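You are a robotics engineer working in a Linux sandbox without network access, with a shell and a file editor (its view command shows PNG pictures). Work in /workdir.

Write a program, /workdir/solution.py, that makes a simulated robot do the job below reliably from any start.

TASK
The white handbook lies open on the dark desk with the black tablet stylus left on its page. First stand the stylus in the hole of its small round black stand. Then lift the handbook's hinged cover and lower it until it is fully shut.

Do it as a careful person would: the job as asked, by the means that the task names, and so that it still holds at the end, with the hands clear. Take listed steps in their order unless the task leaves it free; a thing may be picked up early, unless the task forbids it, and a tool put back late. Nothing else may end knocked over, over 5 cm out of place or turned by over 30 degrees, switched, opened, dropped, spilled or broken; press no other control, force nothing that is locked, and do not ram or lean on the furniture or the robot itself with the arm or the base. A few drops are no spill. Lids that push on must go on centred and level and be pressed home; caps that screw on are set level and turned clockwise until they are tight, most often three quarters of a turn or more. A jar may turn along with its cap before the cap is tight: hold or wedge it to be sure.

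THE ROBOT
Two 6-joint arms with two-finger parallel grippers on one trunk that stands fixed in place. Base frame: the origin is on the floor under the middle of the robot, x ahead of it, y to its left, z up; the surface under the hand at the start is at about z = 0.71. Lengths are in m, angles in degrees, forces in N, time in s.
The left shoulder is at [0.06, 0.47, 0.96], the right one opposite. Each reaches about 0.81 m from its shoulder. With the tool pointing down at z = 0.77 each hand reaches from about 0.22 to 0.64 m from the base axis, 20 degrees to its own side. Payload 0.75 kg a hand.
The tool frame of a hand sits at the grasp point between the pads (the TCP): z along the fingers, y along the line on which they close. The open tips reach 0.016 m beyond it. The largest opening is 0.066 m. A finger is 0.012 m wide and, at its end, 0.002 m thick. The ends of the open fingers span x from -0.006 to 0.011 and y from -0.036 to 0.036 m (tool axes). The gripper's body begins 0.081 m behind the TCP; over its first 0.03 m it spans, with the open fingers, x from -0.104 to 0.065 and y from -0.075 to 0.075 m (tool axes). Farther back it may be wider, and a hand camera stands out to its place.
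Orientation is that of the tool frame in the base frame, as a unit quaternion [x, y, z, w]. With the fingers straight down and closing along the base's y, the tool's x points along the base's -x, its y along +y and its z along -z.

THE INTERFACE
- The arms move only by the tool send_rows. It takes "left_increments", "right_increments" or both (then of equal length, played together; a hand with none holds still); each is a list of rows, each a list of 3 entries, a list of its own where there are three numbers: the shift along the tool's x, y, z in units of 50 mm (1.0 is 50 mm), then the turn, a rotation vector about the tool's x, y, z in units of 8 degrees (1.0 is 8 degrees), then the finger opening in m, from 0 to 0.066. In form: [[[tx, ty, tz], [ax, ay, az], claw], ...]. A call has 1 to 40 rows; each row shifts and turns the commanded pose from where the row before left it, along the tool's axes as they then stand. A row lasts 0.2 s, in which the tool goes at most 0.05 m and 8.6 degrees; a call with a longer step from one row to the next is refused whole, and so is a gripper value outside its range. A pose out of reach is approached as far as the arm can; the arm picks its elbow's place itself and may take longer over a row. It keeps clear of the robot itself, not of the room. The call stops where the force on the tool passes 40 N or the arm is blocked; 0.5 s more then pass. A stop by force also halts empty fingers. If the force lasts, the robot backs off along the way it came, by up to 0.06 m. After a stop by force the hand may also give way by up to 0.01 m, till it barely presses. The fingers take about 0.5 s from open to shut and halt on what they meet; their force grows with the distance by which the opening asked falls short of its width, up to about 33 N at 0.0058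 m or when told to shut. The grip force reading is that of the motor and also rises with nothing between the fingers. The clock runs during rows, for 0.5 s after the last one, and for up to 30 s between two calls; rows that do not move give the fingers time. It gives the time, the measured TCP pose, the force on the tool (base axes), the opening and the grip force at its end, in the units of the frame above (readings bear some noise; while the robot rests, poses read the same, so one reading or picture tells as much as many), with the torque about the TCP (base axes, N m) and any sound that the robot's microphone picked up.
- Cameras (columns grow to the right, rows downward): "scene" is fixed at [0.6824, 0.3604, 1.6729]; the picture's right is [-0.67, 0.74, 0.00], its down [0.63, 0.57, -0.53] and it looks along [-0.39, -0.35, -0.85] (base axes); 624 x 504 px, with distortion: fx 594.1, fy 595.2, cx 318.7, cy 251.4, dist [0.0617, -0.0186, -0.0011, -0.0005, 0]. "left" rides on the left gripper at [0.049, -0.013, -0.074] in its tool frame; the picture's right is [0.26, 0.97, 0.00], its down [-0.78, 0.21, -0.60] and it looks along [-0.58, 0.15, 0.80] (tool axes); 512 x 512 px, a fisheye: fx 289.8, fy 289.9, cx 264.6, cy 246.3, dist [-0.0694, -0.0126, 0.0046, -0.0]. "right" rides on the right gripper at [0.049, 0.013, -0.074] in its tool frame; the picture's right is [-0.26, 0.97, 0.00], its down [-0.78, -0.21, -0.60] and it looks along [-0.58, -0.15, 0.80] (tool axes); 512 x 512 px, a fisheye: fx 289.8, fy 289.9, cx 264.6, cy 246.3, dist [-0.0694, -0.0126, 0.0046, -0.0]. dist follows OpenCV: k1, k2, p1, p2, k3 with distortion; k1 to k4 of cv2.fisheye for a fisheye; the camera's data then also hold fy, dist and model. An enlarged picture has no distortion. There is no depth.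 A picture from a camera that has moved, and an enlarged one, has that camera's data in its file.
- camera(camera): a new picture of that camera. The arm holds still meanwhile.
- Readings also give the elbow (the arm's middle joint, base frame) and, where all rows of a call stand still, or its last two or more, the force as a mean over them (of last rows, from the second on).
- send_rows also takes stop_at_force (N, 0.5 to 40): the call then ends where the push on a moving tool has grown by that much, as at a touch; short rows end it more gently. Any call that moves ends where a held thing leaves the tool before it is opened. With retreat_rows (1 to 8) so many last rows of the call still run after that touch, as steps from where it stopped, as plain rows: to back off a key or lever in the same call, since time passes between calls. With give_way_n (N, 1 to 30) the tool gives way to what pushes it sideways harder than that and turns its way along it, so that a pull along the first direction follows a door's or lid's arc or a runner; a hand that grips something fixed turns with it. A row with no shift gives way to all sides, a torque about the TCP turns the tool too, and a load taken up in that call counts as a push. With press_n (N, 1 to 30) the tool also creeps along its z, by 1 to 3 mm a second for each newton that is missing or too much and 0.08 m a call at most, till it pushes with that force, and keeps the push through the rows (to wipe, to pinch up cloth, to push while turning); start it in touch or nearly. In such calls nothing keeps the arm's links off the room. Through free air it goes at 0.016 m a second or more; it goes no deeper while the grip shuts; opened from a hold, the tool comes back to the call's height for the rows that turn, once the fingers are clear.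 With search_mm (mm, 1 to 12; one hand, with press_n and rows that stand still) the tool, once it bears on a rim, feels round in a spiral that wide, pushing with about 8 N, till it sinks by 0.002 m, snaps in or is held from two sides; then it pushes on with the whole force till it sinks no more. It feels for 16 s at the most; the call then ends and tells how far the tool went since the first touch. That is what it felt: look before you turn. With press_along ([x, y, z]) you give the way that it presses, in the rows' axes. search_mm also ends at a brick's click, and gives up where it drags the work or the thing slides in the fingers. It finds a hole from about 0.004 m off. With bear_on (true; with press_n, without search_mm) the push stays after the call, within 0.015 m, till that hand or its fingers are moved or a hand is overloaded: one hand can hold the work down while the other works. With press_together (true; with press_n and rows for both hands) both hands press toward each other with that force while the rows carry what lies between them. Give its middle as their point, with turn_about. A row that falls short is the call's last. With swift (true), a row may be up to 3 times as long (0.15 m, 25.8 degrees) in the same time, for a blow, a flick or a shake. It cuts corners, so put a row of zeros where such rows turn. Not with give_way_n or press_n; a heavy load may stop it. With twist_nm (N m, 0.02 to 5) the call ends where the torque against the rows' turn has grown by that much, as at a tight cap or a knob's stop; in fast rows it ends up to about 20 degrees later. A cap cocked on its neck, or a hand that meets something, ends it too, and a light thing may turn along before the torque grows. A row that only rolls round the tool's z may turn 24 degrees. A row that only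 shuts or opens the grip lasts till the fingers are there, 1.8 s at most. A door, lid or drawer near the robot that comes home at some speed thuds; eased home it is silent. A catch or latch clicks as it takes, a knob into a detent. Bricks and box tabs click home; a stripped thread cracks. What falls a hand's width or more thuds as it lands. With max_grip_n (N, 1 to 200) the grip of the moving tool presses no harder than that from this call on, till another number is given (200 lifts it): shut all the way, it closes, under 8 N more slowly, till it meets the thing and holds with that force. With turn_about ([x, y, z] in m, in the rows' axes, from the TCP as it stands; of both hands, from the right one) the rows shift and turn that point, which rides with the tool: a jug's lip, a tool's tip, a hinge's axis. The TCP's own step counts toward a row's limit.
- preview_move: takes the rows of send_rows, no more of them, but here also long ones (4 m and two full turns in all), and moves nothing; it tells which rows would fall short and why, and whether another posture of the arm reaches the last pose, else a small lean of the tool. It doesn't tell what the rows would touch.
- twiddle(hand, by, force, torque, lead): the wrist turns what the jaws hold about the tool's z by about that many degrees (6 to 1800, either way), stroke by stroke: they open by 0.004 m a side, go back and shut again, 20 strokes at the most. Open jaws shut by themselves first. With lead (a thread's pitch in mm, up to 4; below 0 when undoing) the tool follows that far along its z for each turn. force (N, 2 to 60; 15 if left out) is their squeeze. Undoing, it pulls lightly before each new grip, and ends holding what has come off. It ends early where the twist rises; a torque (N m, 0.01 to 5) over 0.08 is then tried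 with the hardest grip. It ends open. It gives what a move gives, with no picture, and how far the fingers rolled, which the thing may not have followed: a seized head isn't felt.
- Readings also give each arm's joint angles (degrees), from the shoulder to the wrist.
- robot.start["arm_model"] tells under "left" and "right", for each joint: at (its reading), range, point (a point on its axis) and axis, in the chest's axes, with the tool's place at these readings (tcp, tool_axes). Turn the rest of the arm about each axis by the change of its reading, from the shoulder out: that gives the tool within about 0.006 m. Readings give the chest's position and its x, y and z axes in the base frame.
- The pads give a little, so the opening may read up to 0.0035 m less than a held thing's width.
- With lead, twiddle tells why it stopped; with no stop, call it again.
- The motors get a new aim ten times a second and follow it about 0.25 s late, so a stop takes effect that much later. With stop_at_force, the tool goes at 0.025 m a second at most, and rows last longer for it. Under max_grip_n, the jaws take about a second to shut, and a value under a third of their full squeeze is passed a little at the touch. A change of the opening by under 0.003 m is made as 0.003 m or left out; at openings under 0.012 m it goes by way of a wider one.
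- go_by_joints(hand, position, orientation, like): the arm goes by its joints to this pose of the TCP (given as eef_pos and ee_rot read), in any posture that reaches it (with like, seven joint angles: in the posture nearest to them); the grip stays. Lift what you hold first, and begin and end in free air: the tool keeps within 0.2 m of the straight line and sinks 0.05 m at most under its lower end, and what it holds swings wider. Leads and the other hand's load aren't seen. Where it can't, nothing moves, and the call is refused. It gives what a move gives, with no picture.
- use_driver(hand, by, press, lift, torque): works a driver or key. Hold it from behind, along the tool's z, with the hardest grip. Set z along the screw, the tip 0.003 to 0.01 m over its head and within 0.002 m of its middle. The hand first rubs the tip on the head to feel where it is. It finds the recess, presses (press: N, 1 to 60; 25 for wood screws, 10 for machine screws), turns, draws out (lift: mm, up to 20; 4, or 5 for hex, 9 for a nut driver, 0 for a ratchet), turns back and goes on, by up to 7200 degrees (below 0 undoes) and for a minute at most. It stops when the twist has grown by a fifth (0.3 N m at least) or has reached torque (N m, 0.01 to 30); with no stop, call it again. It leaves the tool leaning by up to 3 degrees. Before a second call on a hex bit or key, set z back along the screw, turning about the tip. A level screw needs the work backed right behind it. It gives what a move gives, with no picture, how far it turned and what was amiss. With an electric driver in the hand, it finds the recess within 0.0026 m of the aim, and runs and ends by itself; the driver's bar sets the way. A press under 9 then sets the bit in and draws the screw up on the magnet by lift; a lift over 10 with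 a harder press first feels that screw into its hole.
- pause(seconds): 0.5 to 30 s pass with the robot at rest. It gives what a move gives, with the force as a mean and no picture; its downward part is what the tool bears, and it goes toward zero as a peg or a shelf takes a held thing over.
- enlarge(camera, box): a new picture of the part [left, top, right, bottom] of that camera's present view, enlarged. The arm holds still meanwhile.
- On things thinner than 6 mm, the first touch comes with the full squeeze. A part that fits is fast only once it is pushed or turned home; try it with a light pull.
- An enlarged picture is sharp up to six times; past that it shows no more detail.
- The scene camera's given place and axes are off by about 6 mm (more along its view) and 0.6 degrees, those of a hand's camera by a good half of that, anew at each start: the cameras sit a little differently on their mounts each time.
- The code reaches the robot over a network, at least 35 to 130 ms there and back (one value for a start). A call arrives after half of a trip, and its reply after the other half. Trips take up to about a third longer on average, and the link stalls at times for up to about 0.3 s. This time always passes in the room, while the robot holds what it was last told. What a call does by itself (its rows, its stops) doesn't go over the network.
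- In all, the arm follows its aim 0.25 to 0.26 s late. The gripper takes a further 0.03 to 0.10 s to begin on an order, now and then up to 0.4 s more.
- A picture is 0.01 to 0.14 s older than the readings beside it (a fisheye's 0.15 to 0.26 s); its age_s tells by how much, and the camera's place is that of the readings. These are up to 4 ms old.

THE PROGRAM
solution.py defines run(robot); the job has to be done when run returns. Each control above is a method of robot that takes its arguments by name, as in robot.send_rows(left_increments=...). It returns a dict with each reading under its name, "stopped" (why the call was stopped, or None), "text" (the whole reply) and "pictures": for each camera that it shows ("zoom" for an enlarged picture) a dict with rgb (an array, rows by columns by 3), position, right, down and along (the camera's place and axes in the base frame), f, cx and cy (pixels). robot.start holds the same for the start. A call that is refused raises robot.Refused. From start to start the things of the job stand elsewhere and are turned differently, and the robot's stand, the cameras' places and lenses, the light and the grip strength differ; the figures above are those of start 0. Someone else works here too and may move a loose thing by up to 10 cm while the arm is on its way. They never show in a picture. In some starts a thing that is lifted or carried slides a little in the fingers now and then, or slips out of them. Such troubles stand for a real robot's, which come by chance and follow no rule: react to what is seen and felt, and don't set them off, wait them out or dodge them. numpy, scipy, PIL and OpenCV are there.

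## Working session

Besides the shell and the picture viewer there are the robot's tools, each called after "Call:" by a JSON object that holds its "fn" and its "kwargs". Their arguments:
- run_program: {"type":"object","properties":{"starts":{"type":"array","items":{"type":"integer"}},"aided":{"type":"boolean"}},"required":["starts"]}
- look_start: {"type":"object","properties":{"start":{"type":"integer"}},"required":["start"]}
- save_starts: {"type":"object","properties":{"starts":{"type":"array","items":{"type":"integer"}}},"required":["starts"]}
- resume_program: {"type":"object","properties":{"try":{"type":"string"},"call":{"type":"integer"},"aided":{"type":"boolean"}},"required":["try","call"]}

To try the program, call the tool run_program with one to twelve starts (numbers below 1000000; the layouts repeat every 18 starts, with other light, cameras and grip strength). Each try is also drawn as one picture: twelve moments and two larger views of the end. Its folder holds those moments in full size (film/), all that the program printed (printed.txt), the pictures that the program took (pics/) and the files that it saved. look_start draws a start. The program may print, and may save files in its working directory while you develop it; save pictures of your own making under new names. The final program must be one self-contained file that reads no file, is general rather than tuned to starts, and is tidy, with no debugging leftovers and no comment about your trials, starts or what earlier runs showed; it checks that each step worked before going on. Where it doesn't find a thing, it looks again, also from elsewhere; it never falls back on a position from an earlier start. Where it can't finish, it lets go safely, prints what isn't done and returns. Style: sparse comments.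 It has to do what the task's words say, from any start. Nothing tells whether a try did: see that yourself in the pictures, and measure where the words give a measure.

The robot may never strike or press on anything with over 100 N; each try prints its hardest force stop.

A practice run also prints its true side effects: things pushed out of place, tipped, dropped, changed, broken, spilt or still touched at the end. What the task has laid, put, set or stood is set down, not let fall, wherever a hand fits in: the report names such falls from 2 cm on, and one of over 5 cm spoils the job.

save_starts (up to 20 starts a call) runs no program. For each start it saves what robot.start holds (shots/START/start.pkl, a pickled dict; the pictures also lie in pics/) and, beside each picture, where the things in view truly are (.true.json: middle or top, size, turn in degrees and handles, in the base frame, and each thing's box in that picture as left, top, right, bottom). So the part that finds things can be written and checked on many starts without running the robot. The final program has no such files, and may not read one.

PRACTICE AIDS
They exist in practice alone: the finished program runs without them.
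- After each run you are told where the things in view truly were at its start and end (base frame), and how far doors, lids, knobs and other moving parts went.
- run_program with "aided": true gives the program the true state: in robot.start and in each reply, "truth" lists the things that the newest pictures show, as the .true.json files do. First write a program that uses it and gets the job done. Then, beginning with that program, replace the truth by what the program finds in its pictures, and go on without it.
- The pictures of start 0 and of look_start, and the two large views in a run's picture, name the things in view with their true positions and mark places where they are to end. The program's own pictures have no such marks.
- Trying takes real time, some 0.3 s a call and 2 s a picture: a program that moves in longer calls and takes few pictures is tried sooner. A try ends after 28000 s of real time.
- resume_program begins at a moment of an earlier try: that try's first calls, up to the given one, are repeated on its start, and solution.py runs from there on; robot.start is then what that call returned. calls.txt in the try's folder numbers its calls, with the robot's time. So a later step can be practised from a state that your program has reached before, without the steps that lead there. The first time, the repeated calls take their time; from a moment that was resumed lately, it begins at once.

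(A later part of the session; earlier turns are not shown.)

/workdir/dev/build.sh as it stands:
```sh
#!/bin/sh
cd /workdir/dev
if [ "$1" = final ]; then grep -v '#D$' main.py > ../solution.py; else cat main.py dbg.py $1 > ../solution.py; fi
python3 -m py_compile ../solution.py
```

Call:
{"fn": "resume_program", "kwargs": {"try": "026_start110", "call": 84, "aided": false}}

```text
start 110: the program ran to its end; ended at 152 s after 32 calls; force stops 0; side effects: none; picture: runs/029_start110/film.png
truly, at the start (base frame, m): stylus middle [0.344, -0.038, 0.73], turned -90.0 degrees; pen stand middle [0.49, -0.245, 0.723], turned -159.0 degrees; handbook cover middle [0.39, 0.219, 0.744], turned to 170.0 degrees (shut 0.0, open 170.0); handbook middle [0.39, 0.0, 0.717], turned -90.0 degrees; low d piano key middle [0.575, -0.145, 0.734], turned to -0.0 degrees (shut 0.0, open 4.0); low c piano key middle [0.576, -0.122, 0.734], turned to -0.0 degrees (shut 0.0, open 4.0); low e piano key middle [0.583, -0.167, 0.734], turned to -0.0 degrees (shut 0.0, open 4.0); low f piano key middle [0.585, -0.185, 0.734], turned to -0.0 degrees (shut 0.0, open 4.0); low g piano key middle [0.584, -0.208, 0.734], turned to -0.0 degrees (shut 0.0, open 4.0); low c sharp piano key middle [0.598, -0.131, 0.739], turned to -0.0 degrees (shut 0.0, open 4.0); low d sharp piano key middle [0.601, -0.152, 0.739], turned to -0.0 degrees (shut 0.0, open 4.0); low a piano key middle [0.587, -0.23, 0.734], turned to -0.0 degrees (shut 0.0, open 4.0); low f sharp piano key middle [0.607, -0.194, 0.739], turned to -0.0 degrees (shut 0.0, open 4.0); low g sharp piano key middle [0.61, -0.215, 0.739], turned to -0.0 degrees (shut 0.0, open 4.0); low b piano key middle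 [0.595, -0.252, 0.734], turned to -0.0 degrees (shut 0.0, open 4.0); low a sharp piano key middle [0.613, -0.237, 0.739], turned to -0.0 degrees (shut 0.0, open 4.0)
truly, at the end (base frame, m): stylus middle [0.489, -0.252, 0.79], turned -161.0 degrees; pen stand middle [0.491, -0.245, 0.723], turned -161.0 degrees; handbook cover middle [0.39, 0.219, 0.744], turned to 170.0 degrees (shut 0.0, open 170.0); felt cleaning block middle [0.56, 0.2, 0.726], turned -78.0 degrees; test button middle [0.582, 0.335, 0.746], slid to -0.0 (shut 0.0, open 0.002); handbook middle [0.39, 0.0, 0.717], turned -90.0 degrees; low g piano key middle [0.584, -0.208, 0.734], turned to -0.0 degrees (shut 0.0, open 4.0); low a piano key middle [0.587, -0.23, 0.734], turned to -0.0 degrees (shut 0.0, open 4.0); cord tester middle [0.6, 0.335, 0.726], turned -90.0 degrees; low f piano key middle [0.585, -0.185, 0.734], turned to -0.0 degrees (shut 0.0, open 4.0); low b piano key middle [0.595, -0.252, 0.734], turned to -0.0 degrees (shut 0.0, open 4.0); low e piano key middle [0.583, -0.167, 0.734], turned to -0.0 degrees (shut 0.0, open 4.0); low d piano key middle [0.575, -0.145, 0.734], turned to -0.0 degrees (shut 0.0, open 4.0); high c piano key middle [0.598, -0.27, 0.734], turned to -0.0 degrees (shut 0.0, open 4.0); high d piano key middle [0.596, -0.293, 0.734], turned to -0.0 degrees (shut 0.0, open 4.0); low c piano key middle [0.576, -0.122, 0.734], turned to -0.0 degrees (shut 0.0, open 4.0)
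truly, parts that move: handbook cover turns from 0 (shut) to 170 (open) degrees: 170 at the start, 170 to 170 on the way, 170 at the end; low d piano key turns from 0 (shut) to 4 (open) degrees: -0 at the start, -0 to -0 on the way, -0 at the end; low c piano key turns from 0 (shut) to 4 (open) degrees: -0 at the start, -0 to -0 on the way, -0 at the end; low e piano key turns from 0 (shut) to 4 (open) degrees: -0 at the start, -0 to -0 on the way, -0 at the end; low f piano key turns from 0 (shut) to 4 (open) degrees: -0 at the start, -0 to -0 on the way, -0 at the end; low g piano key turns from 0 (shut) to 4 (open) degrees: -0 at the start, -0 to -0 on the way, -0 at the end; low c sharp piano key turns from 0 (shut) to 4 (open) degrees: -0 at the start, -0 to -0 on the way, -0 at the end; low d sharp piano key turns from 0 (shut) to 4 (open) degrees: -0 at the start, -0 to -0 on the way, -0 at the end
look 0.15
look 0.56
look 0.3
look 0.7
look 0.44
look 0.59
look 0.31
```

```bash
cd /workdir && sh dev/build.sh final && awk 'length > 120' solution.py; grep -n -E "#D|truth|open\(|pickle|draw\(|tell\(|heard\(" solution.py; grep -c "" solution.py; md5sum solution.py; cp solution.py dev/final_030.py
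```

```text
1251
01ebc7266eb72bbe0010c8547191d419  solution.py
```

Call:
{"fn": "run_program", "kwargs": {"starts": [200,201,202,203,204,205,206,207,208,209,210,211], "aided": false}}

```text
start 200: the program ran to its end; ended at 265 s after 188 calls; force stops 0; side effects: none; picture: runs/030_start200/film.png
truly, at the start (base frame, m): stylus middle [0.344, -0.038, 0.73], turned -90.0 degrees; pen stand middle [0.49, -0.245, 0.723], turned -159.0 degrees; handbook cover middle [0.39, 0.219, 0.744], turned to 170.0 degrees (shut 0.0, open 170.0); handbook middle [0.39, 0.0, 0.717], turned -90.0 degrees; felt cleaning block middle [0.56, 0.2, 0.726], turned -78.0 degrees; test button middle [0.582, 0.335, 0.746], slid to -0.0 (shut 0.0, open 0.002)
truly, at the end (base frame, m): stylus middle [0.491, -0.249, 0.79], turned -176.0 degrees; pen stand middle [0.491, -0.244, 0.723], turned -159.0 degrees; handbook cover middle [0.39, -0.002, 0.725], turned to -0.0 degrees (shut 0.0, open 170.0); felt cleaning block middle [0.56, 0.2, 0.726], turned -78.0 degrees; handbook middle [0.39, -0.001, 0.717], turned -90.0 degrees; low g piano key middle [0.584, -0.208, 0.734], turned to -0.0 degrees (shut 0.0, open 4.0); low a piano key middle [0.587, -0.23, 0.734], turned to -0.0 degrees (shut 0.0, open 4.0); low f piano key middle [0.585, -0.185, 0.734], turned to -0.0 degrees (shut 0.0, open 4.0); low b piano key middle [0.595, -0.252, 0.734], turned to -0.0 degrees (shut 0.0, open 4.0); low e piano key middle [0.583, -0.167, 0.734], turned to -0.0 degrees (shut 0.0, open 4.0); low d piano key middle [0.575, -0.145, 0.734], turned to -0.0 degrees (shut 0.0, open 4.0); high c piano key middle [0.598, -0.27, 0.734], turned to -0.0 degrees (shut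 0.0, open 4.0); high d piano key middle [0.596, -0.293, 0.734], turned to -0.0 degrees (shut 0.0, open 4.0); low g sharp piano key middle [0.61, -0.215, 0.739], turned to -0.0 degrees (shut 0.0, open 4.0); low f sharp piano key middle [0.607, -0.194, 0.739], turned to -0.0 degrees (shut 0.0, open 4.0); low c piano key middle [0.576, -0.122, 0.734], turned to -0.0 degrees (shut 0.0, open 4.0)
truly, parts that move: handbook cover turns from 0 (shut) to 170 (open) degrees: 170 at the start, -0 to 170 on the way, -0 at the end; test button slides from 0 (shut) to 2 (open) mm: -0 at the start, -0 to -0 on the way, -0 at the end; ctrl key slides from 0 (shut) to 2 (open) mm: -0 at the start, -0 to -0 on the way, -0 at the end; low c piano key turns from 0 (shut) to 4 (open) degrees: -0 at the start, -0 to -0 on the way, -0 at the end; fn key slides from 0 (shut) to 2 (open) mm: -0 at the start, -0 to -0 on the way, -0 at the end; shift key slides from 0 (shut) to 2 (open) mm: -0 at the start, -0 to -0 on the way, -0 at the end; caps key slides from 0 (shut) to 2 (open) mm: -0 at the start, -0 to -0 on the way, -0 at the end; low d piano key turns from 0 (shut) to 4 (open) degrees: -0 at the start, -0 to -0 on the way, -0 at the end

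start 201: the program ran to its end; ended at 258 s after 186 calls; force stops 0; side effects: none; picture: runs/030_start201/film.png
truly, at the start (base frame, m): stylus middle [0.294, -0.038, 0.73], turned -90.0 degrees; pen stand middle [0.371, -0.263, 0.723], turned -116.0 degrees; handbook cover middle [0.34, 0.219, 0.744], turned to 170.0 degrees (shut 0.0, open 170.0); handbook middle [0.34, 0.0, 0.717], turned -90.0 degrees; low d piano key middle [0.525, -0.145, 0.734], turned to -0.0 degrees (shut 0.0, open 4.0); low c piano key middle [0.526, -0.122, 0.734], turned to -0.0 degrees (shut 0.0, open 4.0); low e piano key middle [0.533, -0.167, 0.734], turned to -0.0 degrees (shut 0.0, open 4.0); low c sharp piano key middle [0.548, -0.131, 0.739], turned to -0.0 degrees (shut 0.0, open 4.0); low f piano key middle [0.535, -0.185, 0.734], turned to -0.0 degrees (shut 0.0, open 4.0); felt cleaning block middle [0.51, 0.2, 0.726], turned -78.0 degrees; low d sharp piano key middle [0.551, -0.152, 0.739], turned to -0.0 degrees (shut 0.0, open 4.0); low g piano key middle [0.534, -0.208, 0.734], turned to -0.0 degrees (shut 0.0, open 4.0); low a piano key middle [0.537, -0.23, 0.734], turned to -0.0 degrees (shut 0.0, open 4.0); low f sharp piano key middle [0.557, -0.194, 0.739], turned to -0.0 degrees (shut 0.0, open 4.0); low g sharp piano key middle [0.56, -0.215, 0.739], turned to -0.0 degrees (shut 0.0, open 4.0); low b piano key middle [0.545, -0.252, 0.734], turned to -0.0 degrees (shut 0.0, open 4.0)
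truly, at the end (base frame, m): stylus middle [0.369, -0.262, 0.79], turned -171.0 degrees; pen stand middle [0.371, -0.263, 0.723], turned -116.0 degrees; handbook cover middle [0.34, -0.001, 0.725], turned to -0.0 degrees (shut 0.0, open 170.0); felt cleaning block middle [0.51, 0.2, 0.726], turned -78.0 degrees; test button middle [0.532, 0.335, 0.746], slid to -0.0 (shut 0.0, open 0.002); low g piano key middle [0.534, -0.208, 0.734], turned to -0.0 degrees (shut 0.0, open 4.0); low a piano key middle [0.537, -0.23, 0.734], turned to -0.0 degrees (shut 0.0, open 4.0); low f piano key middle [0.535, -0.185, 0.734], turned to -0.0 degrees (shut 0.0, open 4.0); low b piano key middle [0.545, -0.252, 0.734], turned to -0.0 degrees (shut 0.0, open 4.0); cord tester middle [0.55, 0.335, 0.726], turned -90.0 degrees; low e piano key middle [0.533, -0.167, 0.734], turned to -0.0 degrees (shut 0.0, open 4.0); high c piano key middle [0.548, -0.27, 0.734], turned to -0.0 degrees (shut 0.0, open 4.0); low d piano key middle [0.525, -0.145, 0.734], turned to -0.0 degrees (shut 0.0, open 4.0); high d piano key middle [0.546, -0.293, 0.734], turned to -0.0 degrees (shut 0.0, open 4.0); low g sharp piano key middle [0.56, -0.215, 0.739], turned to -0.0 degrees (shut 0.0, open 4.0); low f sharp piano key middle [0.557, -0.194, 0.739], turned to -0.0 degrees (shut 0.0, open 4.0)
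truly, parts that move: handbook cover turns from 0 (shut) to 170 (open) degrees: 170 at the start, -0 to 170 on the way, -0 at the end; low d piano key turns from 0 (shut) to 4 (open) degrees: -0 at the start, -0 to -0 on the way, -0 at the end; low c piano key turns from 0 (shut) to 4 (open) degrees: -0 at the start, -0 to -0 on the way, -0 at the end; low e piano key turns from 0 (shut) to 4 (open) degrees: -0 at the start, -0 to -0 on the way, -0 at the end; low c sharp piano key turns from 0 (shut) to 4 (open) degrees: -0 at the start, -0 to -0 on the way, -0 at the end; low f piano key turns from 0 (shut) to 4 (open) degrees: -0 at the start, -0 to -0 on the way, -0 at the end; low d sharp piano key turns from 0 (shut) to 4 (open) degrees: -0 at the start, -0 to -0 on the way, -0 at the end; low g piano key turns from 0 (shut) to 4 (open) degrees: -0 at the start, -0 to -0 on the way, -0 at the end

start 202: the program ran to its end; ended at 258 s after 193 calls; force stops 0; side effects: none; picture: runs/030_start202/film.png
truly, at the start (base frame, m): stylus middle [0.344, 0.012, 0.73], turned -90.0 degrees; pen stand middle [0.435, -0.194, 0.723], turned -57.0 degrees; handbook cover middle [0.39, 0.269, 0.744], turned to 170.0 degrees (shut 0.0, open 170.0); handbook middle [0.39, 0.05, 0.717], turned -90.0 degrees; felt cleaning block middle [0.56, 0.25, 0.726], turned -78.0 degrees; test button middle [0.582, 0.385, 0.746], slid to -0.0 (shut 0.0, open 0.002)
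truly, at the end (base frame, m): stylus middle [0.431, -0.201, 0.79], turned -167.0 degrees; pen stand middle [0.435, -0.194, 0.723], turned -57.0 degrees; handbook cover middle [0.39, 0.049, 0.725], turned to -0.0 degrees (shut 0.0, open 170.0); handbook middle [0.39, 0.05, 0.717], turned -90.0 degrees; felt cleaning block middle [0.56, 0.25, 0.726], turned -78.0 degrees; low a piano key middle [0.587, -0.18, 0.734], turned to -0.0 degrees (shut 0.0, open 4.0); low g piano key middle [0.584, -0.158, 0.734], turned to -0.0 degrees (shut 0.0, open 4.0); high d piano key middle [0.596, -0.243, 0.734], turned to -0.0 degrees (shut 0.0, open 4.0); low b piano key middle [0.595, -0.202, 0.734], turned to -0.0 degrees (shut 0.0, open 4.0); high c piano key middle [0.598, -0.22, 0.734], turned to -0.0 degrees (shut 0.0, open 4.0); low f piano key middle [0.585, -0.135, 0.734], turned to -0.0 degrees (shut 0.0, open 4.0); high e piano key middle [0.604, -0.265, 0.734], turned to -0.0 degrees (shut 0.0, open 4.0); low e piano key middle [0.583, -0.117, 0.734], turned to -0.0 degrees (shut 0.0, open 4.0); high f piano key middle [0.607, -0.283, 0.734], turned to -0.0 degrees (shut 0.0, open 4.0); low d piano key middle [0.575, -0.095, 0.734], turned to -0.0 degrees (shut 0.0, open 4.0); high g piano key middle [0.605, -0.307, 0.734], turned to -0.0 degrees (shut 0.0, open 4.0)
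truly, parts that move: handbook cover turns from 0 (shut) to 170 (open) degrees: 170 at the start, -0 to 170 on the way, -0 at the end; test button slides from 0 (shut) to 2 (open) mm: -0 at the start, -0 to -0 on the way, -0 at the end; ctrl key slides from 0 (shut) to 2 (open) mm: -0 at the start, -0 to -0 on the way, -0 at the end; low c piano key turns from 0 (shut) to 4 (open) degrees: -0 at the start, -0 to -0 on the way, -0 at the end; fn key slides from 0 (shut) to 2 (open) mm: -0 at the start, -0 to -0 on the way, -0 at the end; shift key slides from 0 (shut) to 2 (open) mm: -0 at the start, -0 to -0 on the way, -0 at the end; caps key slides from 0 (shut) to 2 (open) mm: -0 at the start, -0 to -0 on the way, -0 at the end; low d piano key turns from 0 (shut) to 4 (open) degrees: -0 at the start, -0 to -0 on the way, -0 at the end

start 203: the program ran to its end; ended at 272 s after 200 calls; force stops 0; side effects: none; picture: runs/030_start203/film.png
truly, at the start (base frame, m): stylus middle [0.344, -0.038, 0.73], turned -90.0 degrees; pen stand middle [0.466, -0.202, 0.723], turned -152.0 degrees; handbook cover middle [0.39, 0.219, 0.744], turned to 170.0 degrees (shut 0.0, open 170.0); handbook middle [0.39, 0.0, 0.717], turned -90.0 degrees; felt cleaning block middle [0.56, 0.2, 0.726], turned -78.0 degrees; test button middle [0.582, 0.335, 0.746], slid to -0.0 (shut 0.0, open 0.002)
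truly, at the end (base frame, m): stylus middle [0.466, -0.208, 0.79], turned 174.0 degrees; pen stand middle [0.466, -0.2, 0.723], turned -150.0 degrees; handbook cover middle [0.39, -0.001, 0.725], turned to -0.0 degrees (shut 0.0, open 170.0); felt cleaning block middle [0.56, 0.2, 0.726], turned -78.0 degrees; test button middle [0.582, 0.335, 0.746], slid to -0.0 (shut 0.0, open 0.002); low g piano key middle [0.584, -0.208, 0.734], turned to -0.0 degrees (shut 0.0, open 4.0); low a piano key middle [0.587, -0.23, 0.734], turned to -0.0 degrees (shut 0.0, open 4.0); low f piano key middle [0.585, -0.185, 0.734], turned to -0.0 degrees (shut 0.0, open 4.0); low b piano key middle [0.595, -0.252, 0.734], turned to -0.0 degrees (shut 0.0, open 4.0); handbook middle [0.39, 0.0, 0.717], turned -90.0 degrees; low e piano key middle [0.583, -0.167, 0.734], turned to -0.0 degrees (shut 0.0, open 4.0); high c piano key middle [0.598, -0.27, 0.734], turned to -0.0 degrees (shut 0.0, open 4.0); low d piano key middle [0.575, -0.145, 0.734], turned to -0.0 degrees (shut 0.0, open 4.0); high d piano key middle [0.596, -0.293, 0.734], turned to -0.0 degrees (shut 0.0, open 4.0); low g sharp piano key middle [0.61, -0.215, 0.739], turned to -0.0 degrees (shut 0.0, open 4.0); low f sharp piano key middle [0.607, -0.194, 0.739], turned to -0.0 degrees (shut 0.0, open 4.0)
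truly, parts that move: handbook cover turns from 0 (shut) to 170 (open) degrees: 170 at the start, -0 to 170 on the way, -0 at the end; test button slides from 0 (shut) to 2 (open) mm: -0 at the start, -0 to -0 on the way, -0 at the end; ctrl key slides from 0 (shut) to 2 (open) mm: -0 at the start, -0 to -0 on the way, -0 at the end; low c piano key turns from 0 (shut) to 4 (open) degrees: -0 at the start, -0 to -0 on the way, -0 at the end; shift key slides from 0 (shut) to 2 (open) mm: -0 at the start, -0 to -0 on the way, -0 at the end; low d piano key turns from 0 (shut) to 4 (open) degrees: -0 at the start, -0 to -0 on the way, -0 at the end; caps key slides from 0 (shut) to 2 (open) mm: -0 at the start, -0 to -0 on the way, -0 at the end; low c sharp piano key turns from 0 (shut) to 4 (open) degrees: -0 at the start, -0 to -0 on the way, -0 at the end

start 204: the program ran to its end; ended at 290 s after 221 calls; force stops 0; side effects: none; picture: runs/030_start204/film.png
truly, at the start (base frame, m): stylus middle [0.344, -0.038, 0.73], turned -90.0 degrees; pen stand middle [0.398, -0.293, 0.723], turned 10.0 degrees; handbook cover middle [0.39, 0.219, 0.744], turned to 170.0 degrees (shut 0.0, open 170.0); handbook middle [0.39, 0.0, 0.717], turned -90.0 degrees; felt cleaning block middle [0.56, 0.2, 0.726], turned -78.0 degrees; test button middle [0.582, 0.335, 0.746], slid to -0.0 (shut 0.0, open 0.002); low d piano key middle [0.575, -0.145, 0.734], turned to -0.0 degrees (shut 0.0, open 4.0); low c piano key middle [0.576, -0.122, 0.734], turned to -0.0 degrees (shut 0.0, open 4.0); low e piano key middle [0.583, -0.167, 0.734], turned to -0.0 degrees (shut 0.0, open 4.0); low f piano key middle [0.585, -0.185, 0.734], turned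 to -0.0 degrees (shut 0.0, open 4.0); low g piano key middle [0.584, -0.208, 0.734], turned to -0.0 degrees (shut 0.0, open 4.0)
truly, at the end (base frame, m): stylus middle [0.4, -0.301, 0.79], turned -167.0 degrees; pen stand middle [0.398, -0.294, 0.723], turned 12.0 degrees; handbook cover middle [0.39, -0.001, 0.725], turned to -0.0 degrees (shut 0.0, open 170.0); felt cleaning block middle [0.56, 0.2, 0.726], turned -78.0 degrees; test button middle [0.582, 0.335, 0.746], slid to -0.0 (shut 0.0, open 0.002); low g piano key middle [0.584, -0.208, 0.734], turned to -0.0 degrees (shut 0.0, open 4.0); handbook middle [0.39, 0.0, 0.717], turned -90.0 degrees; low a piano key middle [0.587, -0.23, 0.734], turned to -0.0 degrees (shut 0.0, open 4.0); low f piano key middle [0.585, -0.185, 0.734], turned to -0.0 degrees (shut 0.0, open 4.0); low d piano key middle [0.575, -0.145, 0.734], turned to -0.0 degrees (shut 0.0, open 4.0); low e piano key middle [0.583, -0.167, 0.734], turned to -0.0 degrees (shut 0.0, open 4.0); low b piano key middle [0.595, -0.252, 0.734], turned to -0.0 degrees (shut 0.0, open 4.0); high c piano key middle [0.598, -0.27, 0.734], turned to -0.0 degrees (shut 0.0, open 4.0); high d piano key middle [0.596, -0.293, 0.734], turned to -0.0 degrees (shut 0.0, open 4.0); cord tester middle [0.6, 0.335, 0.726], turned -90.0 degrees; low c piano key middle [0.576, -0.122, 0.734], turned to -0.0 degrees (shut 0.0, open 4.0)
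truly, parts that move: handbook cover turns from 0 (shut) to 170 (open) degrees: 170 at the start, -0 to 170 on the way, -0 at the end; test button slides from 0 (shut) to 2 (open) mm: -0 at the start, -0 to -0 on the way, -0 at the end; low d piano key turns from 0 (shut) to 4 (open) degrees: -0 at the start, -0 to -0 on the way, -0 at the end; low c piano key turns from 0 (shut) to 4 (open) degrees: -0 at the start, -0 to -0 on the way, -0 at the end; low e piano key turns from 0 (shut) to 4 (open) degrees: -0 at the start, -0 to -0 on the way, -0 at the end; low f piano key turns from 0 (shut) to 4 (open) degrees: -0 at the start, -0 to -0 on the way, -0 at the end; low g piano key turns from 0 (shut) to 4 (open) degrees: -0 at the start, -0 to -0 on the way, -0 at the end; ctrl key slides from 0 (shut) to 2 (open) mm: -0 at the start, -0 to -0 on the way, -0 at the end

start 205: the program ran to its end; ended at 259 s after 188 calls; force stops 0; side effects: none; picture: runs/030_start205/film.png
truly, at the start (base frame, m): stylus middle [0.294, -0.037, 0.73], turned -90.0 degrees; pen stand middle [0.241, -0.258, 0.723], turned 82.0 degrees; handbook cover middle [0.34, 0.219, 0.744], turned to 170.0 degrees (shut 0.0, open 170.0); handbook middle [0.34, 0.0, 0.717], turned -90.0 degrees; felt cleaning block middle [0.51, 0.2, 0.726], turned -78.0 degrees; low d piano key middle [0.525, -0.145, 0.734], turned to -0.0 degrees (shut 0.0, open 4.0); low c piano key middle [0.526, -0.122, 0.734], turned to -0.0 degrees (shut 0.0, open 4.0); low e piano key middle [0.533, -0.167, 0.734], turned to -0.0 degrees (shut 0.0, open 4.0); test button middle [0.532, 0.335, 0.746], slid to -0.0 (shut 0.0, open 0.002); low c sharp piano key middle [0.548, -0.131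, 0.739], turned to -0.0 degrees (shut 0.0, open 4.0); low f piano key middle [0.535, -0.185, 0.734], turned to -0.0 degrees (shut 0.0, open 4.0); low d sharp piano key middle [0.551, -0.152, 0.739], turned to -0.0 degrees (shut 0.0, open 4.0); low g piano key middle [0.534, -0.208, 0.734], turned to -0.0 degrees (shut 0.0, open 4.0); low a piano key middle [0.537, -0.23, 0.734], turned to -0.0 degrees (shut 0.0, open 4.0); low f sharp piano key middle [0.557, -0.194, 0.739], turned to -0.0 degrees (shut 0.0, open 4.0); low g sharp piano key middle [0.56, -0.215, 0.739], turned to -0.0 degrees (shut 0.0, open 4.0)
truly, at the end (base frame, m): stylus middle [0.248, -0.255, 0.79], turned -121.0 degrees; pen stand middle [0.243, -0.257, 0.723], turned 83.0 degrees; handbook cover middle [0.34, -0.001, 0.725], turned to -0.0 degrees (shut 0.0, open 170.0); felt cleaning block middle [0.51, 0.2, 0.726], turned -78.0 degrees; low a piano key middle [0.537, -0.23, 0.734], turned to -0.0 degrees (shut 0.0, open 4.0); low g piano key middle [0.534, -0.208, 0.734], turned to -0.0 degrees (shut 0.0, open 4.0); low b piano key middle [0.545, -0.251, 0.734], turned to -0.0 degrees (shut 0.0, open 4.0); low f piano key middle [0.535, -0.185, 0.734], turned to -0.0 degrees (shut 0.0, open 4.0); high c piano key middle [0.548, -0.27, 0.734], turned to -0.0 degrees (shut 0.0, open 4.0); high d piano key middle [0.546, -0.293, 0.734], turned to -0.0 degrees (shut 0.0, open 4.0); low e piano key middle [0.533, -0.167, 0.734], turned to -0.0 degrees (shut 0.0, open 4.0); low d piano key middle [0.525, -0.145, 0.734], turned to -0.0 degrees (shut 0.0, open 4.0); low g sharp piano key middle [0.56, -0.215, 0.739], turned to -0.0 degrees (shut 0.0, open 4.0); low a sharp piano key middle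 [0.564, -0.236, 0.739], turned to -0.0 degrees (shut 0.0, open 4.0); low f sharp piano key middle [0.557, -0.194, 0.739], turned to -0.0 degrees (shut 0.0, open 4.0); high e piano key middle [0.554, -0.315, 0.734], turned to -0.0 degrees (shut 0.0, open 4.0)
truly, parts that move: handbook cover turns from 0 (shut) to 170 (open) degrees: 170 at the start, -0 to 170 on the way, -0 at the end; low d piano key turns from 0 (shut) to 4 (open) degrees: -0 at the start, -0 to -0 on the way, -0 at the end; low c piano key turns from 0 (shut) to 4 (open) degrees: -0 at the start, -0 to -0 on the way, -0 at the end; low e piano key turns from 0 (shut) to 4 (open) degrees: -0 at the start, -0 to -0 on the way, -0 at the end; test button slides from 0 (shut) to 2 (open) mm: -0 at the start, -0 to -0 on the way, -0 at the end; low c sharp piano key turns from 0 (shut) to 4 (open) degrees: -0 at the start, -0 to -0 on the way, -0 at the end; low f piano key turns from 0 (shut) to 4 (open) degrees: -0 at the start, -0 to -0 on the way, -0 at the end; low d sharp piano key turns from 0 (shut) to 4 (open) degrees: -0 at the start, -0 to -0 on the way, -0 at the end

start 206: the program ran to its end; ended at 258 s after 197 calls; force stops 0; side effects: none; picture: runs/030_start206/film.png
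truly, at the start (base frame, m): stylus middle [0.344, -0.038, 0.73], turned -90.0 degrees; pen stand middle [0.428, -0.183, 0.723], turned 30.0 degrees; handbook cover middle [0.39, 0.219, 0.744], turned to 170.0 degrees (shut 0.0, open 170.0); handbook middle [0.39, 0.0, 0.717], turned -90.0 degrees; low d piano key middle [0.575, -0.145, 0.734], turned to -0.0 degrees (shut 0.0, open 4.0); low c piano key middle [0.576, -0.122, 0.734], turned to -0.0 degrees (shut 0.0, open 4.0); low e piano key middle [0.583, -0.167, 0.734], turned to -0.0 degrees (shut 0.0, open 4.0); low f piano key middle [0.585, -0.185, 0.734], turned to -0.0 degrees (shut 0.0, open 4.0); low c sharp piano key middle [0.598, -0.131, 0.739], turned to -0.0 degrees (shut 0.0, open 4.0); low g piano key middle [0.584, -0.208, 0.734], turned to -0.0 degrees (shut 0.0, open 4.0); low d sharp piano key middle [0.601, -0.152, 0.739], turned to -0.0 degrees (shut 0.0, open 4.0); low a piano key middle [0.587, -0.23, 0.734], turned to -0.0 degrees (shut 0.0, open 4.0); low f sharp piano key middle [0.607, -0.194, 0.739], turned to -0.0 degrees (shut 0.0, open 4.0); low g sharp piano key middle [0.61, -0.215, 0.739], turned to -0.0 degrees (shut 0.0, open 4.0); low b piano key middle [0.595, -0.252, 0.734], turned to -0.0 degrees (shut 0.0, open 4.0); low a sharp piano key middle [0.613, -0.237, 0.739], turned to -0.0 degrees (shut 0.0, open 4.0)
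truly, at the end (base frame, m): stylus middle [0.425, -0.187, 0.79], turned -171.0 degrees; pen stand middle [0.428, -0.183, 0.723], turned 30.0 degrees; handbook cover middle [0.39, 0.007, 0.725], turned to -0.0 degrees (shut 0.0, open 170.0); felt cleaning block middle [0.56, 0.2, 0.726], turned -78.0 degrees; test button middle [0.582, 0.335, 0.746], slid to -0.0 (shut 0.0, open 0.002); handbook middle [0.39, 0.008, 0.717], turned -92.0 degrees; cord tester middle [0.6, 0.335, 0.726], turned -90.0 degrees; low g piano key middle [0.584, -0.208, 0.734], turned to -0.0 degrees (shut 0.0, open 4.0); low a piano key middle [0.587, -0.23, 0.734], turned to -0.0 degrees (shut 0.0, open 4.0); low f piano key middle [0.585, -0.185, 0.734], turned to -0.0 degrees (shut 0.0, open 4.0); low d piano key middle [0.575, -0.145, 0.734], turned to -0.0 degrees (shut 0.0, open 4.0); low e piano key middle [0.583, -0.167, 0.734], turned to -0.0 degrees (shut 0.0, open 4.0); low b piano key middle [0.595, -0.252, 0.734], turned to -0.0 degrees (shut 0.0, open 4.0); high c piano key middle [0.598, -0.27, 0.734], turned to -0.0 degrees (shut 0.0, open 4.0); low c piano key middle [0.576, -0.122, 0.734], turned to -0.0 degrees (shut 0.0, open 4.0); high d piano key middle [0.596, -0.293, 0.734], turned to -0.0 degrees (shut 0.0, open 4.0)
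truly, parts that move: handbook cover turns from 0 (shut) to 170 (open) degrees: 170 at the start, -0 to 170 on the way, -0 at the end; low d piano key turns from 0 (shut) to 4 (open) degrees: -0 at the start, -0 to -0 on the way, -0 at the end; low c piano key turns from 0 (shut) to 4 (open) degrees: -0 at the start, -0 to -0 on the way, -0 at the end; low e piano key turns from 0 (shut) to 4 (open) degrees: -0 at the start, -0 to -0 on the way, -0 at the end; low f piano key turns from 0 (shut) to 4 (open) degrees: -0 at the start, -0 to -0 on the way, -0 at the end; low c sharp piano key turns from 0 (shut) to 4 (open) degrees: -0 at the start, -0 to -0 on the way, -0 at the end; low g piano key turns from 0 (shut) to 4 (open) degrees: -0 at the start, -0 to -0 on the way, -0 at the end; low d sharp piano key turns from 0 (shut) to 4 (open) degrees: -0 at the start, -0 to -0 on the way, -0 at the end

start 207: the program ran to its end; ended at 248 s after 195 calls; force stops 0; side effects: none; picture: runs/030_start207/film.png
truly, at the start (base frame, m): stylus middle [0.294, -0.038, 0.73], turned -90.0 degrees; pen stand middle [0.243, -0.171, 0.723], turned -89.0 degrees; handbook cover middle [0.34, 0.219, 0.744], turned to 170.0 degrees (shut 0.0, open 170.0); handbook middle [0.34, 0.0, 0.717], turned -90.0 degrees; low c piano key middle [0.526, -0.122, 0.734], turned to -0.0 degrees (shut 0.0, open 4.0); low d piano key middle [0.525, -0.145, 0.734], turned to -0.0 degrees (shut 0.0, open 4.0); low e piano key middle [0.533, -0.167, 0.734], turned to -0.0 degrees (shut 0.0, open 4.0); low c sharp piano key middle [0.548, -0.131, 0.739], turned to -0.0 degrees (shut 0.0, open 4.0); low d sharp piano key middle [0.551, -0.152, 0.739], turned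 to -0.0 degrees (shut 0.0, open 4.0); low f piano key middle [0.535, -0.185, 0.734], turned to -0.0 degrees (shut 0.0, open 4.0); low g piano key middle [0.534, -0.208, 0.734], turned to -0.0 degrees (shut 0.0, open 4.0); low f sharp piano key middle [0.557, -0.194, 0.739], turned to -0.0 degrees (shut 0.0, open 4.0); low a piano key middle [0.537, -0.23, 0.734], turned to -0.0 degrees (shut 0.0, open 4.0); low g sharp piano key middle [0.56, -0.215, 0.739], turned to -0.0 degrees (shut 0.0, open 4.0); low b piano key middle [0.545, -0.252, 0.734], turned to -0.0 degrees (shut 0.0, open 4.0); low a sharp piano key middle [0.563, -0.237, 0.739], turned to -0.0 degrees (shut 0.0, open 4.0)
truly, at the end (base frame, m): stylus middle [0.236, -0.172, 0.79], turned -158.0 degrees; pen stand middle [0.242, -0.167, 0.723], turned -86.0 degrees; handbook cover middle [0.34, 0.219, 0.744], turned to 170.0 degrees (shut 0.0, open 170.0); low a piano key middle [0.537, -0.23, 0.734], turned to -0.0 degrees (shut 0.0, open 4.0); low b piano key middle [0.545, -0.252, 0.734], turned to -0.0 degrees (shut 0.0, open 4.0); low g piano key middle [0.534, -0.208, 0.734], turned to -0.0 degrees (shut 0.0, open 4.0); high d piano key middle [0.546, -0.293, 0.734], turned to -0.0 degrees (shut 0.0, open 4.0); high c piano key middle [0.548, -0.27, 0.734], turned to -0.0 degrees (shut 0.0, open 4.0); low f piano key middle [0.535, -0.185, 0.734], turned to -0.0 degrees (shut 0.0, open 4.0); high e piano key middle [0.554, -0.315, 0.734], turned to -0.0 degrees (shut 0.0, open 4.0); low a sharp piano key middle [0.563, -0.237, 0.739], turned to -0.0 degrees (shut 0.0, open 4.0); low g sharp piano key middle [0.56, -0.215, 0.739], turned to -0.0 degrees (shut 0.0, open 4.0); high c sharp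 piano key middle [0.57, -0.279, 0.739], turned to -0.0 degrees (shut 0.0, open 4.0); low e piano key middle [0.533, -0.167, 0.734], turned to -0.0 degrees (shut 0.0, open 4.0); high f piano key middle [0.557, -0.333, 0.734], turned to -0.0 degrees (shut 0.0, open 4.0); low f sharp piano key middle [0.557, -0.194, 0.739], turned to -0.0 degrees (shut 0.0, open 4.0)
truly, parts that move: handbook cover turns from 0 (shut) to 170 (open) degrees: 170 at the start, 170 to 170 on the way, 170 at the end; low c piano key turns from 0 (shut) to 4 (open) degrees: -0 at the start, -0 to -0 on the way, -0 at the end; low d piano key turns from 0 (shut) to 4 (open) degrees: -0 at the start, -0 to -0 on the way, -0 at the end; low e piano key turns from 0 (shut) to 4 (open) degrees: -0 at the start, -0 to -0 on the way, -0 at the end; low c sharp piano key turns from 0 (shut) to 4 (open) degrees: -0 at the start, -0 to -0 on the way, -0 at the end; low d sharp piano key turns from 0 (shut) to 4 (open) degrees: -0 at the start, -0 to -0 on the way, -0 at the end; low f piano key turns from 0 (shut) to 4 (open) degrees: -0 at the start, -0 to -0 on the way, -0 at the end; low g piano key turns from 0 (shut) to 4 (open) degrees: -0 at the start, -0 to -0 on the way, -0 at the end
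Not done: the handbook is not shut (the cover is not shut).

start 208: the program ran to its end; ended at 233 s after 176 calls; force stops 0; side effects: none; picture: runs/030_start208/film.png
truly, at the start (base frame, m): stylus middle [0.294, 0.013, 0.73], turned -90.0 degrees; pen stand middle [0.416, -0.138, 0.723], turned -44.0 degrees; handbook cover middle [0.34, 0.269, 0.744], turned to 170.0 degrees (shut 0.0, open 170.0); handbook middle [0.34, 0.05, 0.717], turned -90.0 degrees; felt cleaning block middle [0.51, 0.25, 0.726], turned -78.0 degrees; test button middle [0.532, 0.385, 0.746], slid to -0.0 (shut 0.0, open 0.002); low c piano key middle [0.526, -0.072, 0.734], turned to -0.0 degrees (shut 0.0, open 4.0); low d piano key middle [0.525, -0.095, 0.734], turned to -0.0 degrees (shut 0.0, open 4.0); cord tester middle [0.55, 0.385, 0.726], turned -90.0 degrees; low c sharp piano key middle [0.548, -0.081, 0.739], turned to -0.0 degrees (shut 0.0, open 4.0); low e piano key middle [0.533, -0.117, 0.734], turned to -0.0 degrees (shut 0.0, open 4.0); low d sharp piano key middle [0.551, -0.102, 0.739], turned to -0.0 degrees (shut 0.0, open 4.0); low f piano key middle [0.535, -0.135, 0.734], turned to -0.0 degrees (shut 0.0, open 4.0); low g piano key middle [0.534, -0.158, 0.734], turned to -0.0 degrees (shut 0.0, open 4.0); low f sharp piano key middle [0.557, -0.144, 0.739], turned to -0.0 degrees (shut 0.0, open 4.0); low a piano key middle [0.537, -0.18, 0.734], turned to -0.0 degrees (shut 0.0, open 4.0)
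truly, at the end (base frame, m): stylus middle [0.41, -0.142, 0.79], turned -171.0 degrees; pen stand middle [0.414, -0.138, 0.723], turned -44.0 degrees; handbook cover middle [0.34, 0.049, 0.725], turned to -0.0 degrees (shut 0.0, open 170.0); felt cleaning block middle [0.51, 0.25, 0.726], turned -78.0 degrees; high d piano key middle [0.546, -0.243, 0.734], turned to -0.0 degrees (shut 0.0, open 4.0); handbook middle [0.34, 0.05, 0.717], turned -90.0 degrees; test button middle [0.532, 0.385, 0.746], slid to -0.0 (shut 0.0, open 0.002); low a piano key middle [0.537, -0.18, 0.734], turned to -0.0 degrees (shut 0.0, open 4.0); high c piano key middle [0.548, -0.22, 0.734], turned to -0.0 degrees (shut 0.0, open 4.0); low b piano key middle [0.545, -0.201, 0.734], turned to -0.0 degrees (shut 0.0, open 4.0); high e piano key middle [0.554, -0.265, 0.734], turned to -0.0 degrees (shut 0.0, open 4.0); low g piano key middle [0.534, -0.158, 0.734], turned to -0.0 degrees (shut 0.0, open 4.0); high f piano key middle [0.557, -0.283, 0.734], turned to -0.0 degrees (shut 0.0, open 4.0); high g piano key middle [0.556, -0.307, 0.734], turned to -0.0 degrees (shut 0.0, open 4.0); high c sharp piano key middle [0.57, -0.229, 0.739], turned to -0.0 degrees (shut 0.0, open 4.0); high d sharp piano key middle [0.573, -0.25, 0.739], turned to -0.0 degrees (shut 0.0, open 4.0)
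truly, parts that move: handbook cover turns from 0 (shut) to 170 (open) degrees: 170 at the start, -0 to 170 on the way, -0 at the end; test button slides from 0 (shut) to 2 (open) mm: -0 at the start, -0 to -0 on the way, -0 at the end; low c piano key turns from 0 (shut) to 4 (open) degrees: -0 at the start, -0 to -0 on the way, -0 at the end; low d piano key turns from 0 (shut) to 4 (open) degrees: -0 at the start, -0 to -0 on the way, -0 at the end; low c sharp piano key turns from 0 (shut) to 4 (open) degrees: -0 at the start, -0 to -0 on the way, -0 at the end; low e piano key turns from 0 (shut) to 4 (open) degrees: -0 at the start, -0 to -0 on the way, -0 at the end; low d sharp piano key turns from 0 (shut) to 4 (open) degrees: -0 at the start, -0 to -0 on the way, -0 at the end; low f piano key turns from 0 (shut) to 4 (open) degrees: -0 at the start, -0 to -0 on the way, -0 at the end

start 209: the program ran to its end; ended at 254 s after 192 calls; force stops 0; side effects: none; picture: runs/030_start209/film.png
truly, at the start (base frame, m): stylus middle [0.344, -0.038, 0.73], turned -90.0 degrees; pen stand middle [0.489, -0.175, 0.723], turned -69.0 degrees; handbook cover middle [0.39, 0.219, 0.744], turned to 170.0 degrees (shut 0.0, open 170.0); handbook middle [0.39, 0.0, 0.717], turned -90.0 degrees; low d piano key middle [0.575, -0.145, 0.734], turned to -0.0 degrees (shut 0.0, open 4.0); low c piano key middle [0.576, -0.122, 0.734], turned to -0.0 degrees (shut 0.0, open 4.0); low e piano key middle [0.583, -0.167, 0.734], turned to -0.0 degrees (shut 0.0, open 4.0); low f piano key middle [0.585, -0.185, 0.734], turned to -0.0 degrees (shut 0.0, open 4.0); low g piano key middle [0.584, -0.208, 0.734], turned to -0.0 degrees (shut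 0.0, open 4.0); low c sharp piano key middle [0.598, -0.131, 0.739], turned to -0.0 degrees (shut 0.0, open 4.0); low d sharp piano key middle [0.601, -0.152, 0.739], turned to -0.0 degrees (shut 0.0, open 4.0); low a piano key middle [0.587, -0.23, 0.734], turned to -0.0 degrees (shut 0.0, open 4.0); low f sharp piano key middle [0.607, -0.194, 0.739], turned to -0.0 degrees (shut 0.0, open 4.0); low g sharp piano key middle [0.61, -0.215, 0.739], turned to -0.0 degrees (shut 0.0, open 4.0); low b piano key middle [0.595, -0.252, 0.734], turned to -0.0 degrees (shut 0.0, open 4.0); low a sharp piano key middle [0.613, -0.237, 0.739], turned to -0.0 degrees (shut 0.0, open 4.0)
truly, at the end (base frame, m): stylus middle [0.489, -0.18, 0.79], turned -164.0 degrees; pen stand middle [0.489, -0.174, 0.723], turned -69.0 degrees; handbook cover middle [0.39, -0.001, 0.725], turned to -0.0 degrees (shut 0.0, open 170.0); felt cleaning block middle [0.56, 0.2, 0.726], turned -78.0 degrees; test button middle [0.582, 0.335, 0.746], slid to -0.0 (shut 0.0, open 0.002); low g piano key middle [0.584, -0.208, 0.734], turned to -0.0 degrees (shut 0.0, open 4.0); low a piano key middle [0.587, -0.23, 0.734], turned to -0.0 degrees (shut 0.0, open 4.0); low f piano key middle [0.585, -0.185, 0.734], turned to -0.0 degrees (shut 0.0, open 4.0); low b piano key middle [0.595, -0.252, 0.734], turned to -0.0 degrees (shut 0.0, open 4.0); low e piano key middle [0.583, -0.167, 0.734], turned to -0.0 degrees (shut 0.0, open 4.0); low d piano key middle [0.575, -0.145, 0.734], turned to -0.0 degrees (shut 0.0, open 4.0); high c piano key middle [0.598, -0.27, 0.734], turned to -0.0 degrees (shut 0.0, open 4.0); high d piano key middle [0.596, -0.293, 0.734], turned to -0.0 degrees (shut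 0.0, open 4.0); low g sharp piano key middle [0.61, -0.215, 0.739], turned to -0.0 degrees (shut 0.0, open 4.0); low f sharp piano key middle [0.607, -0.194, 0.739], turned to -0.0 degrees (shut 0.0, open 4.0); low c piano key middle [0.576, -0.122, 0.734], turned to -0.0 degrees (shut 0.0, open 4.0)
truly, parts that move: handbook cover turns from 0 (shut) to 170 (open) degrees: 170 at the start, -0 to 170 on the way, -0 at the end; low d piano key turns from 0 (shut) to 4 (open) degrees: -0 at the start, -0 to -0 on the way, -0 at the end; low c piano key turns from 0 (shut) to 4 (open) degrees: -0 at the start, -0 to -0 on the way, -0 at the end; low e piano key turns from 0 (shut) to 4 (open) degrees: -0 at the start, -0 to -0 on the way, -0 at the end; low f piano key turns from 0 (shut) to 4 (open) degrees: -0 at the start, -0 to -0 on the way, -0 at the end; low g piano key turns from 0 (shut) to 4 (open) degrees: -0 at the start, -0 to -0 on the way, -0 at the end; low c sharp piano key turns from 0 (shut) to 4 (open) degrees: -0 at the start, -0 to -0 on the way, -0 at the end; low d sharp piano key turns from 0 (shut) to 4 (open) degrees: -0 at the start, -0 to -0 on the way, -0 at the end

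start 210: the program ran to its end; ended at 243 s after 186 calls; force stops 0; side effects: none; picture: runs/030_start210/film.png
truly, at the start (base frame, m): stylus middle [0.344, -0.038, 0.73], turned -90.0 degrees; pen stand middle [0.458, -0.342, 0.723], turned -170.0 degrees; handbook cover middle [0.39, 0.219, 0.744], turned to 170.0 degrees (shut 0.0, open 170.0); low g piano key middle [0.584, -0.208, 0.734], turned to -0.0 degrees (shut 0.0, open 4.0); low d piano key middle [0.575, -0.145, 0.734], turned to -0.0 degrees (shut 0.0, open 4.0); low f piano key middle [0.585, -0.185, 0.734], turned to -0.0 degrees (shut 0.0, open 4.0); low e piano key middle [0.583, -0.167, 0.734], turned to -0.0 degrees (shut 0.0, open 4.0); low a piano key middle [0.587, -0.23, 0.734], turned to -0.0 degrees (shut 0.0, open 4.0); low c piano key middle [0.576, -0.122, 0.734], turned to -0.0 degrees (shut 0.0, open 4.0); low b piano key middle [0.595, -0.252, 0.734], turned to -0.0 degrees (shut 0.0, open 4.0); handbook middle [0.39, 0.0, 0.717], turned -90.0 degrees; low f sharp piano key middle [0.607, -0.194, 0.739], turned to -0.0 degrees (shut 0.0, open 4.0); low d sharp piano key middle [0.601, -0.152, 0.739], turned to -0.0 degrees (shut 0.0, open 4.0); low g sharp piano key middle [0.61, -0.215, 0.739], turned to -0.0 degrees (shut 0.0, open 4.0); high c piano key middle [0.598, -0.27, 0.734], turned to -0.0 degrees (shut 0.0, open 4.0); low c sharp piano key middle [0.598, -0.131, 0.739], turned to -0.0 degrees (shut 0.0, open 4.0)
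truly, at the end (base frame, m): stylus middle [0.456, -0.348, 0.79], turned -169.0 degrees; pen stand middle [0.457, -0.34, 0.723], turned -168.0 degrees; handbook cover middle [0.39, -0.001, 0.725], turned to -0.0 degrees (shut 0.0, open 170.0); felt cleaning block middle [0.56, 0.2, 0.726], turned -78.0 degrees; test button middle [0.582, 0.335, 0.746], slid to -0.0 (shut 0.0, open 0.002); low a piano key middle [0.587, -0.23, 0.734], turned to -0.0 degrees (shut 0.0, open 4.0); low g piano key middle [0.584, -0.208, 0.734], turned to -0.0 degrees (shut 0.0, open 4.0); low b piano key middle [0.595, -0.252, 0.734], turned to -0.0 degrees (shut 0.0, open 4.0); low f piano key middle [0.585, -0.185, 0.734], turned to -0.0 degrees (shut 0.0, open 4.0); high c piano key middle [0.598, -0.27, 0.734], turned to -0.0 degrees (shut 0.0, open 4.0); high d piano key middle [0.596, -0.293, 0.734], turned to -0.0 degrees (shut 0.0, open 4.0); low e piano key middle [0.583, -0.167, 0.734], turned to -0.0 degrees (shut 0.0, open 4.0); low d piano key middle [0.575, -0.145, 0.734], turned to -0.0 degrees (shut 0.0, open 4.0); handbook middle [0.39, 0.0, 0.717], turned -90.0 degrees; low g sharp piano key middle [0.61, -0.215, 0.739], turned to -0.0 degrees (shut 0.0, open 4.0); low a sharp piano key middle [0.613, -0.237, 0.739], turned to -0.0 degrees (shut 0.0, open 4.0)
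truly, parts that move: handbook cover turns from 0 (shut) to 170 (open) degrees: 170 at the start, -0 to 170 on the way, -0 at the end; low g piano key turns from 0 (shut) to 4 (open) degrees: -0 at the start, -0 to -0 on the way, -0 at the end; low d piano key turns from 0 (shut) to 4 (open) degrees: -0 at the start, -0 to -0 on the way, -0 at the end; low f piano key turns from 0 (shut) to 4 (open) degrees: -0 at the start, -0 to -0 on the way, -0 at the end; low e piano key turns from 0 (shut) to 4 (open) degrees: -0 at the start, -0 to -0 on the way, -0 at the end; low a piano key turns from 0 (shut) to 4 (open) degrees: -0 at the start, -0 to -0 on the way, -0 at the end; low c piano key turns from 0 (shut) to 4 (open) degrees: -0 at the start, -0 to -0 on the way, -0 at the end; low b piano key turns from 0 (shut) to 4 (open) degrees: -0 at the start, -0 to -0 on the way, -0 at the end

start 211: the program ran to its end; ended at 295 s after 231 calls; force stops 0; side effects: none; picture: runs/030_start211/film.png
truly, at the start (base frame, m): stylus middle [0.344, 0.012, 0.73], turned -90.0 degrees; pen stand middle [0.293, -0.149, 0.723], turned -121.0 degrees; handbook cover middle [0.39, 0.269, 0.744], turned to 170.0 degrees (shut 0.0, open 170.0); handbook middle [0.39, 0.05, 0.717], turned -90.0 degrees; low c piano key middle [0.576, -0.072, 0.734], turned to -0.0 degrees (shut 0.0, open 4.0); low d piano key middle [0.575, -0.095, 0.734], turned to -0.0 degrees (shut 0.0, open 4.0); low e piano key middle [0.583, -0.117, 0.734], turned to -0.0 degrees (shut 0.0, open 4.0); low c sharp piano key middle [0.598, -0.081, 0.739], turned to -0.0 degrees (shut 0.0, open 4.0); felt cleaning block middle [0.56, 0.25, 0.726], turned -78.0 degrees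; low f piano key middle [0.585, -0.135, 0.734], turned to -0.0 degrees (shut 0.0, open 4.0); low d sharp piano key middle [0.601, -0.102, 0.739], turned to -0.0 degrees (shut 0.0, open 4.0); low g piano key middle [0.584, -0.158, 0.734], turned to -0.0 degrees (shut 0.0, open 4.0)
truly, at the end (base frame, m): stylus middle [0.291, -0.147, 0.79], turned -171.0 degrees; pen stand middle [0.289, -0.147, 0.723], turned -122.0 degrees; handbook cover middle [0.391, 0.049, 0.725], turned to -0.0 degrees (shut 0.0, open 170.0); handbook middle [0.391, 0.05, 0.717], turned -90.0 degrees; felt cleaning block middle [0.56, 0.25, 0.726], turned -78.0 degrees; test button middle [0.582, 0.385, 0.746], slid to -0.0 (shut 0.0, open 0.002); high d piano key middle [0.596, -0.243, 0.734], turned to -0.0 degrees (shut 0.0, open 4.0); low a piano key middle [0.587, -0.18, 0.734], turned to -0.0 degrees (shut 0.0, open 4.0); high c piano key middle [0.598, -0.22, 0.734], turned to -0.0 degrees (shut 0.0, open 4.0); low b piano key middle [0.595, -0.202, 0.734], turned to -0.0 degrees (shut 0.0, open 4.0); low g piano key middle [0.584, -0.158, 0.734], turned to -0.0 degrees (shut 0.0, open 4.0); high e piano key middle [0.604, -0.265, 0.734], turned to -0.0 degrees (shut 0.0, open 4.0); high f piano key middle [0.607, -0.283, 0.734], turned to -0.0 degrees (shut 0.0, open 4.0); high g piano key middle [0.605, -0.307, 0.734], turned to -0.0 degrees (shut 0.0, open 4.0); low f piano key middle [0.585, -0.135, 0.734], turned to -0.0 degrees (shut 0.0, open 4.0); high c sharp piano key middle [0.62, -0.229, 0.739], turned to -0.0 degrees (shut 0.0, open 4.0)
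truly, parts that move: handbook cover turns from 0 (shut) to 170 (open) degrees: 170 at the start, -0 to 170 on the way, -0 at the end; low c piano key turns from 0 (shut) to 4 (open) degrees: -0 at the start, -0 to -0 on the way, -0 at the end; low d piano key turns from 0 (shut) to 4 (open) degrees: -0 at the start, -0 to -0 on the way, -0 at the end; low e piano key turns from 0 (shut) to 4 (open) degrees: -0 at the start, -0 to -0 on the way, -0 at the end; low c sharp piano key turns from 0 (shut) to 4 (open) degrees: -0 at the start, -0 to -0 on the way, -0 at the end; low f piano key turns from 0 (shut) to 4 (open) degrees: -0 at the start, -0 to -0 on the way, -0 at the end; low d sharp piano key turns from 0 (shut) to 4 (open) degrees: -0 at the start, -0 to -0 on the way, -0 at the end; low g piano key turns from 0 (shut) to 4 (open) degrees: -0 at the start, -0 to -0 on the way, -0 at the end
```

```bash
cd /workdir && sh dev/build.sh && tail -75 runs/030_start207/calls.txt | awk '{printf "%s:%s:%s ", $1,$2,substr($4,1,4)}'
```

```text
121:136.1:send 122:136.2:came 123:136.3:came 124:136.4:enla 125:142.4:send 126:142.5:came 127:145.6:send 128:147.2:send 129:147.3:came 130:148.3:send 131:148.4:came 132:150.2:send 133:152.4:send 134:154.8:send 135:154.8:came 136:156.4:send 137:156.5:came 138:159.1:send 139:161.5:send 140:161.6:came 141:163.2:send 142:163.3:came 143:166.1:send 144:166.2:came 145:169.8:send 146:172.4:send 147:173.9:send 148:177.3:send 149:177.4:came 150:180.6:send 151:182.2:send 152:182.2:came 153:183.3:send 154:183.3:came 155:185.1:send 156:187.3:send 157:189.7:send 158:189.8:came 159:191.5:send 160:191.6:came 161:194.2:send 162:196.8:send 163:196.8:came 164:198.2:send 165:198.3:came 166:201.1:send 167:201.2:came 168:204.8:send 169:207.4:send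 170:209.0:send 171:212.4:send 172:212.4:came 173:215.7:send 174:217.2:send 175:217.3:came 176:218.4:send 177:219.3:send 178:219.4:came 179:221.2:send 180:223.4:send 181:225.8:send 182:225.9:came 183:227.5:send 184:227.6:came 185:230.1:send 186:232.7:send 187:232.8:came 188:234.2:send 189:234.3:came 190:237.1:send 191:237.2:came 192:240.8:send 193:243.2:send 194:244.8:send 195:248.1:send 
```

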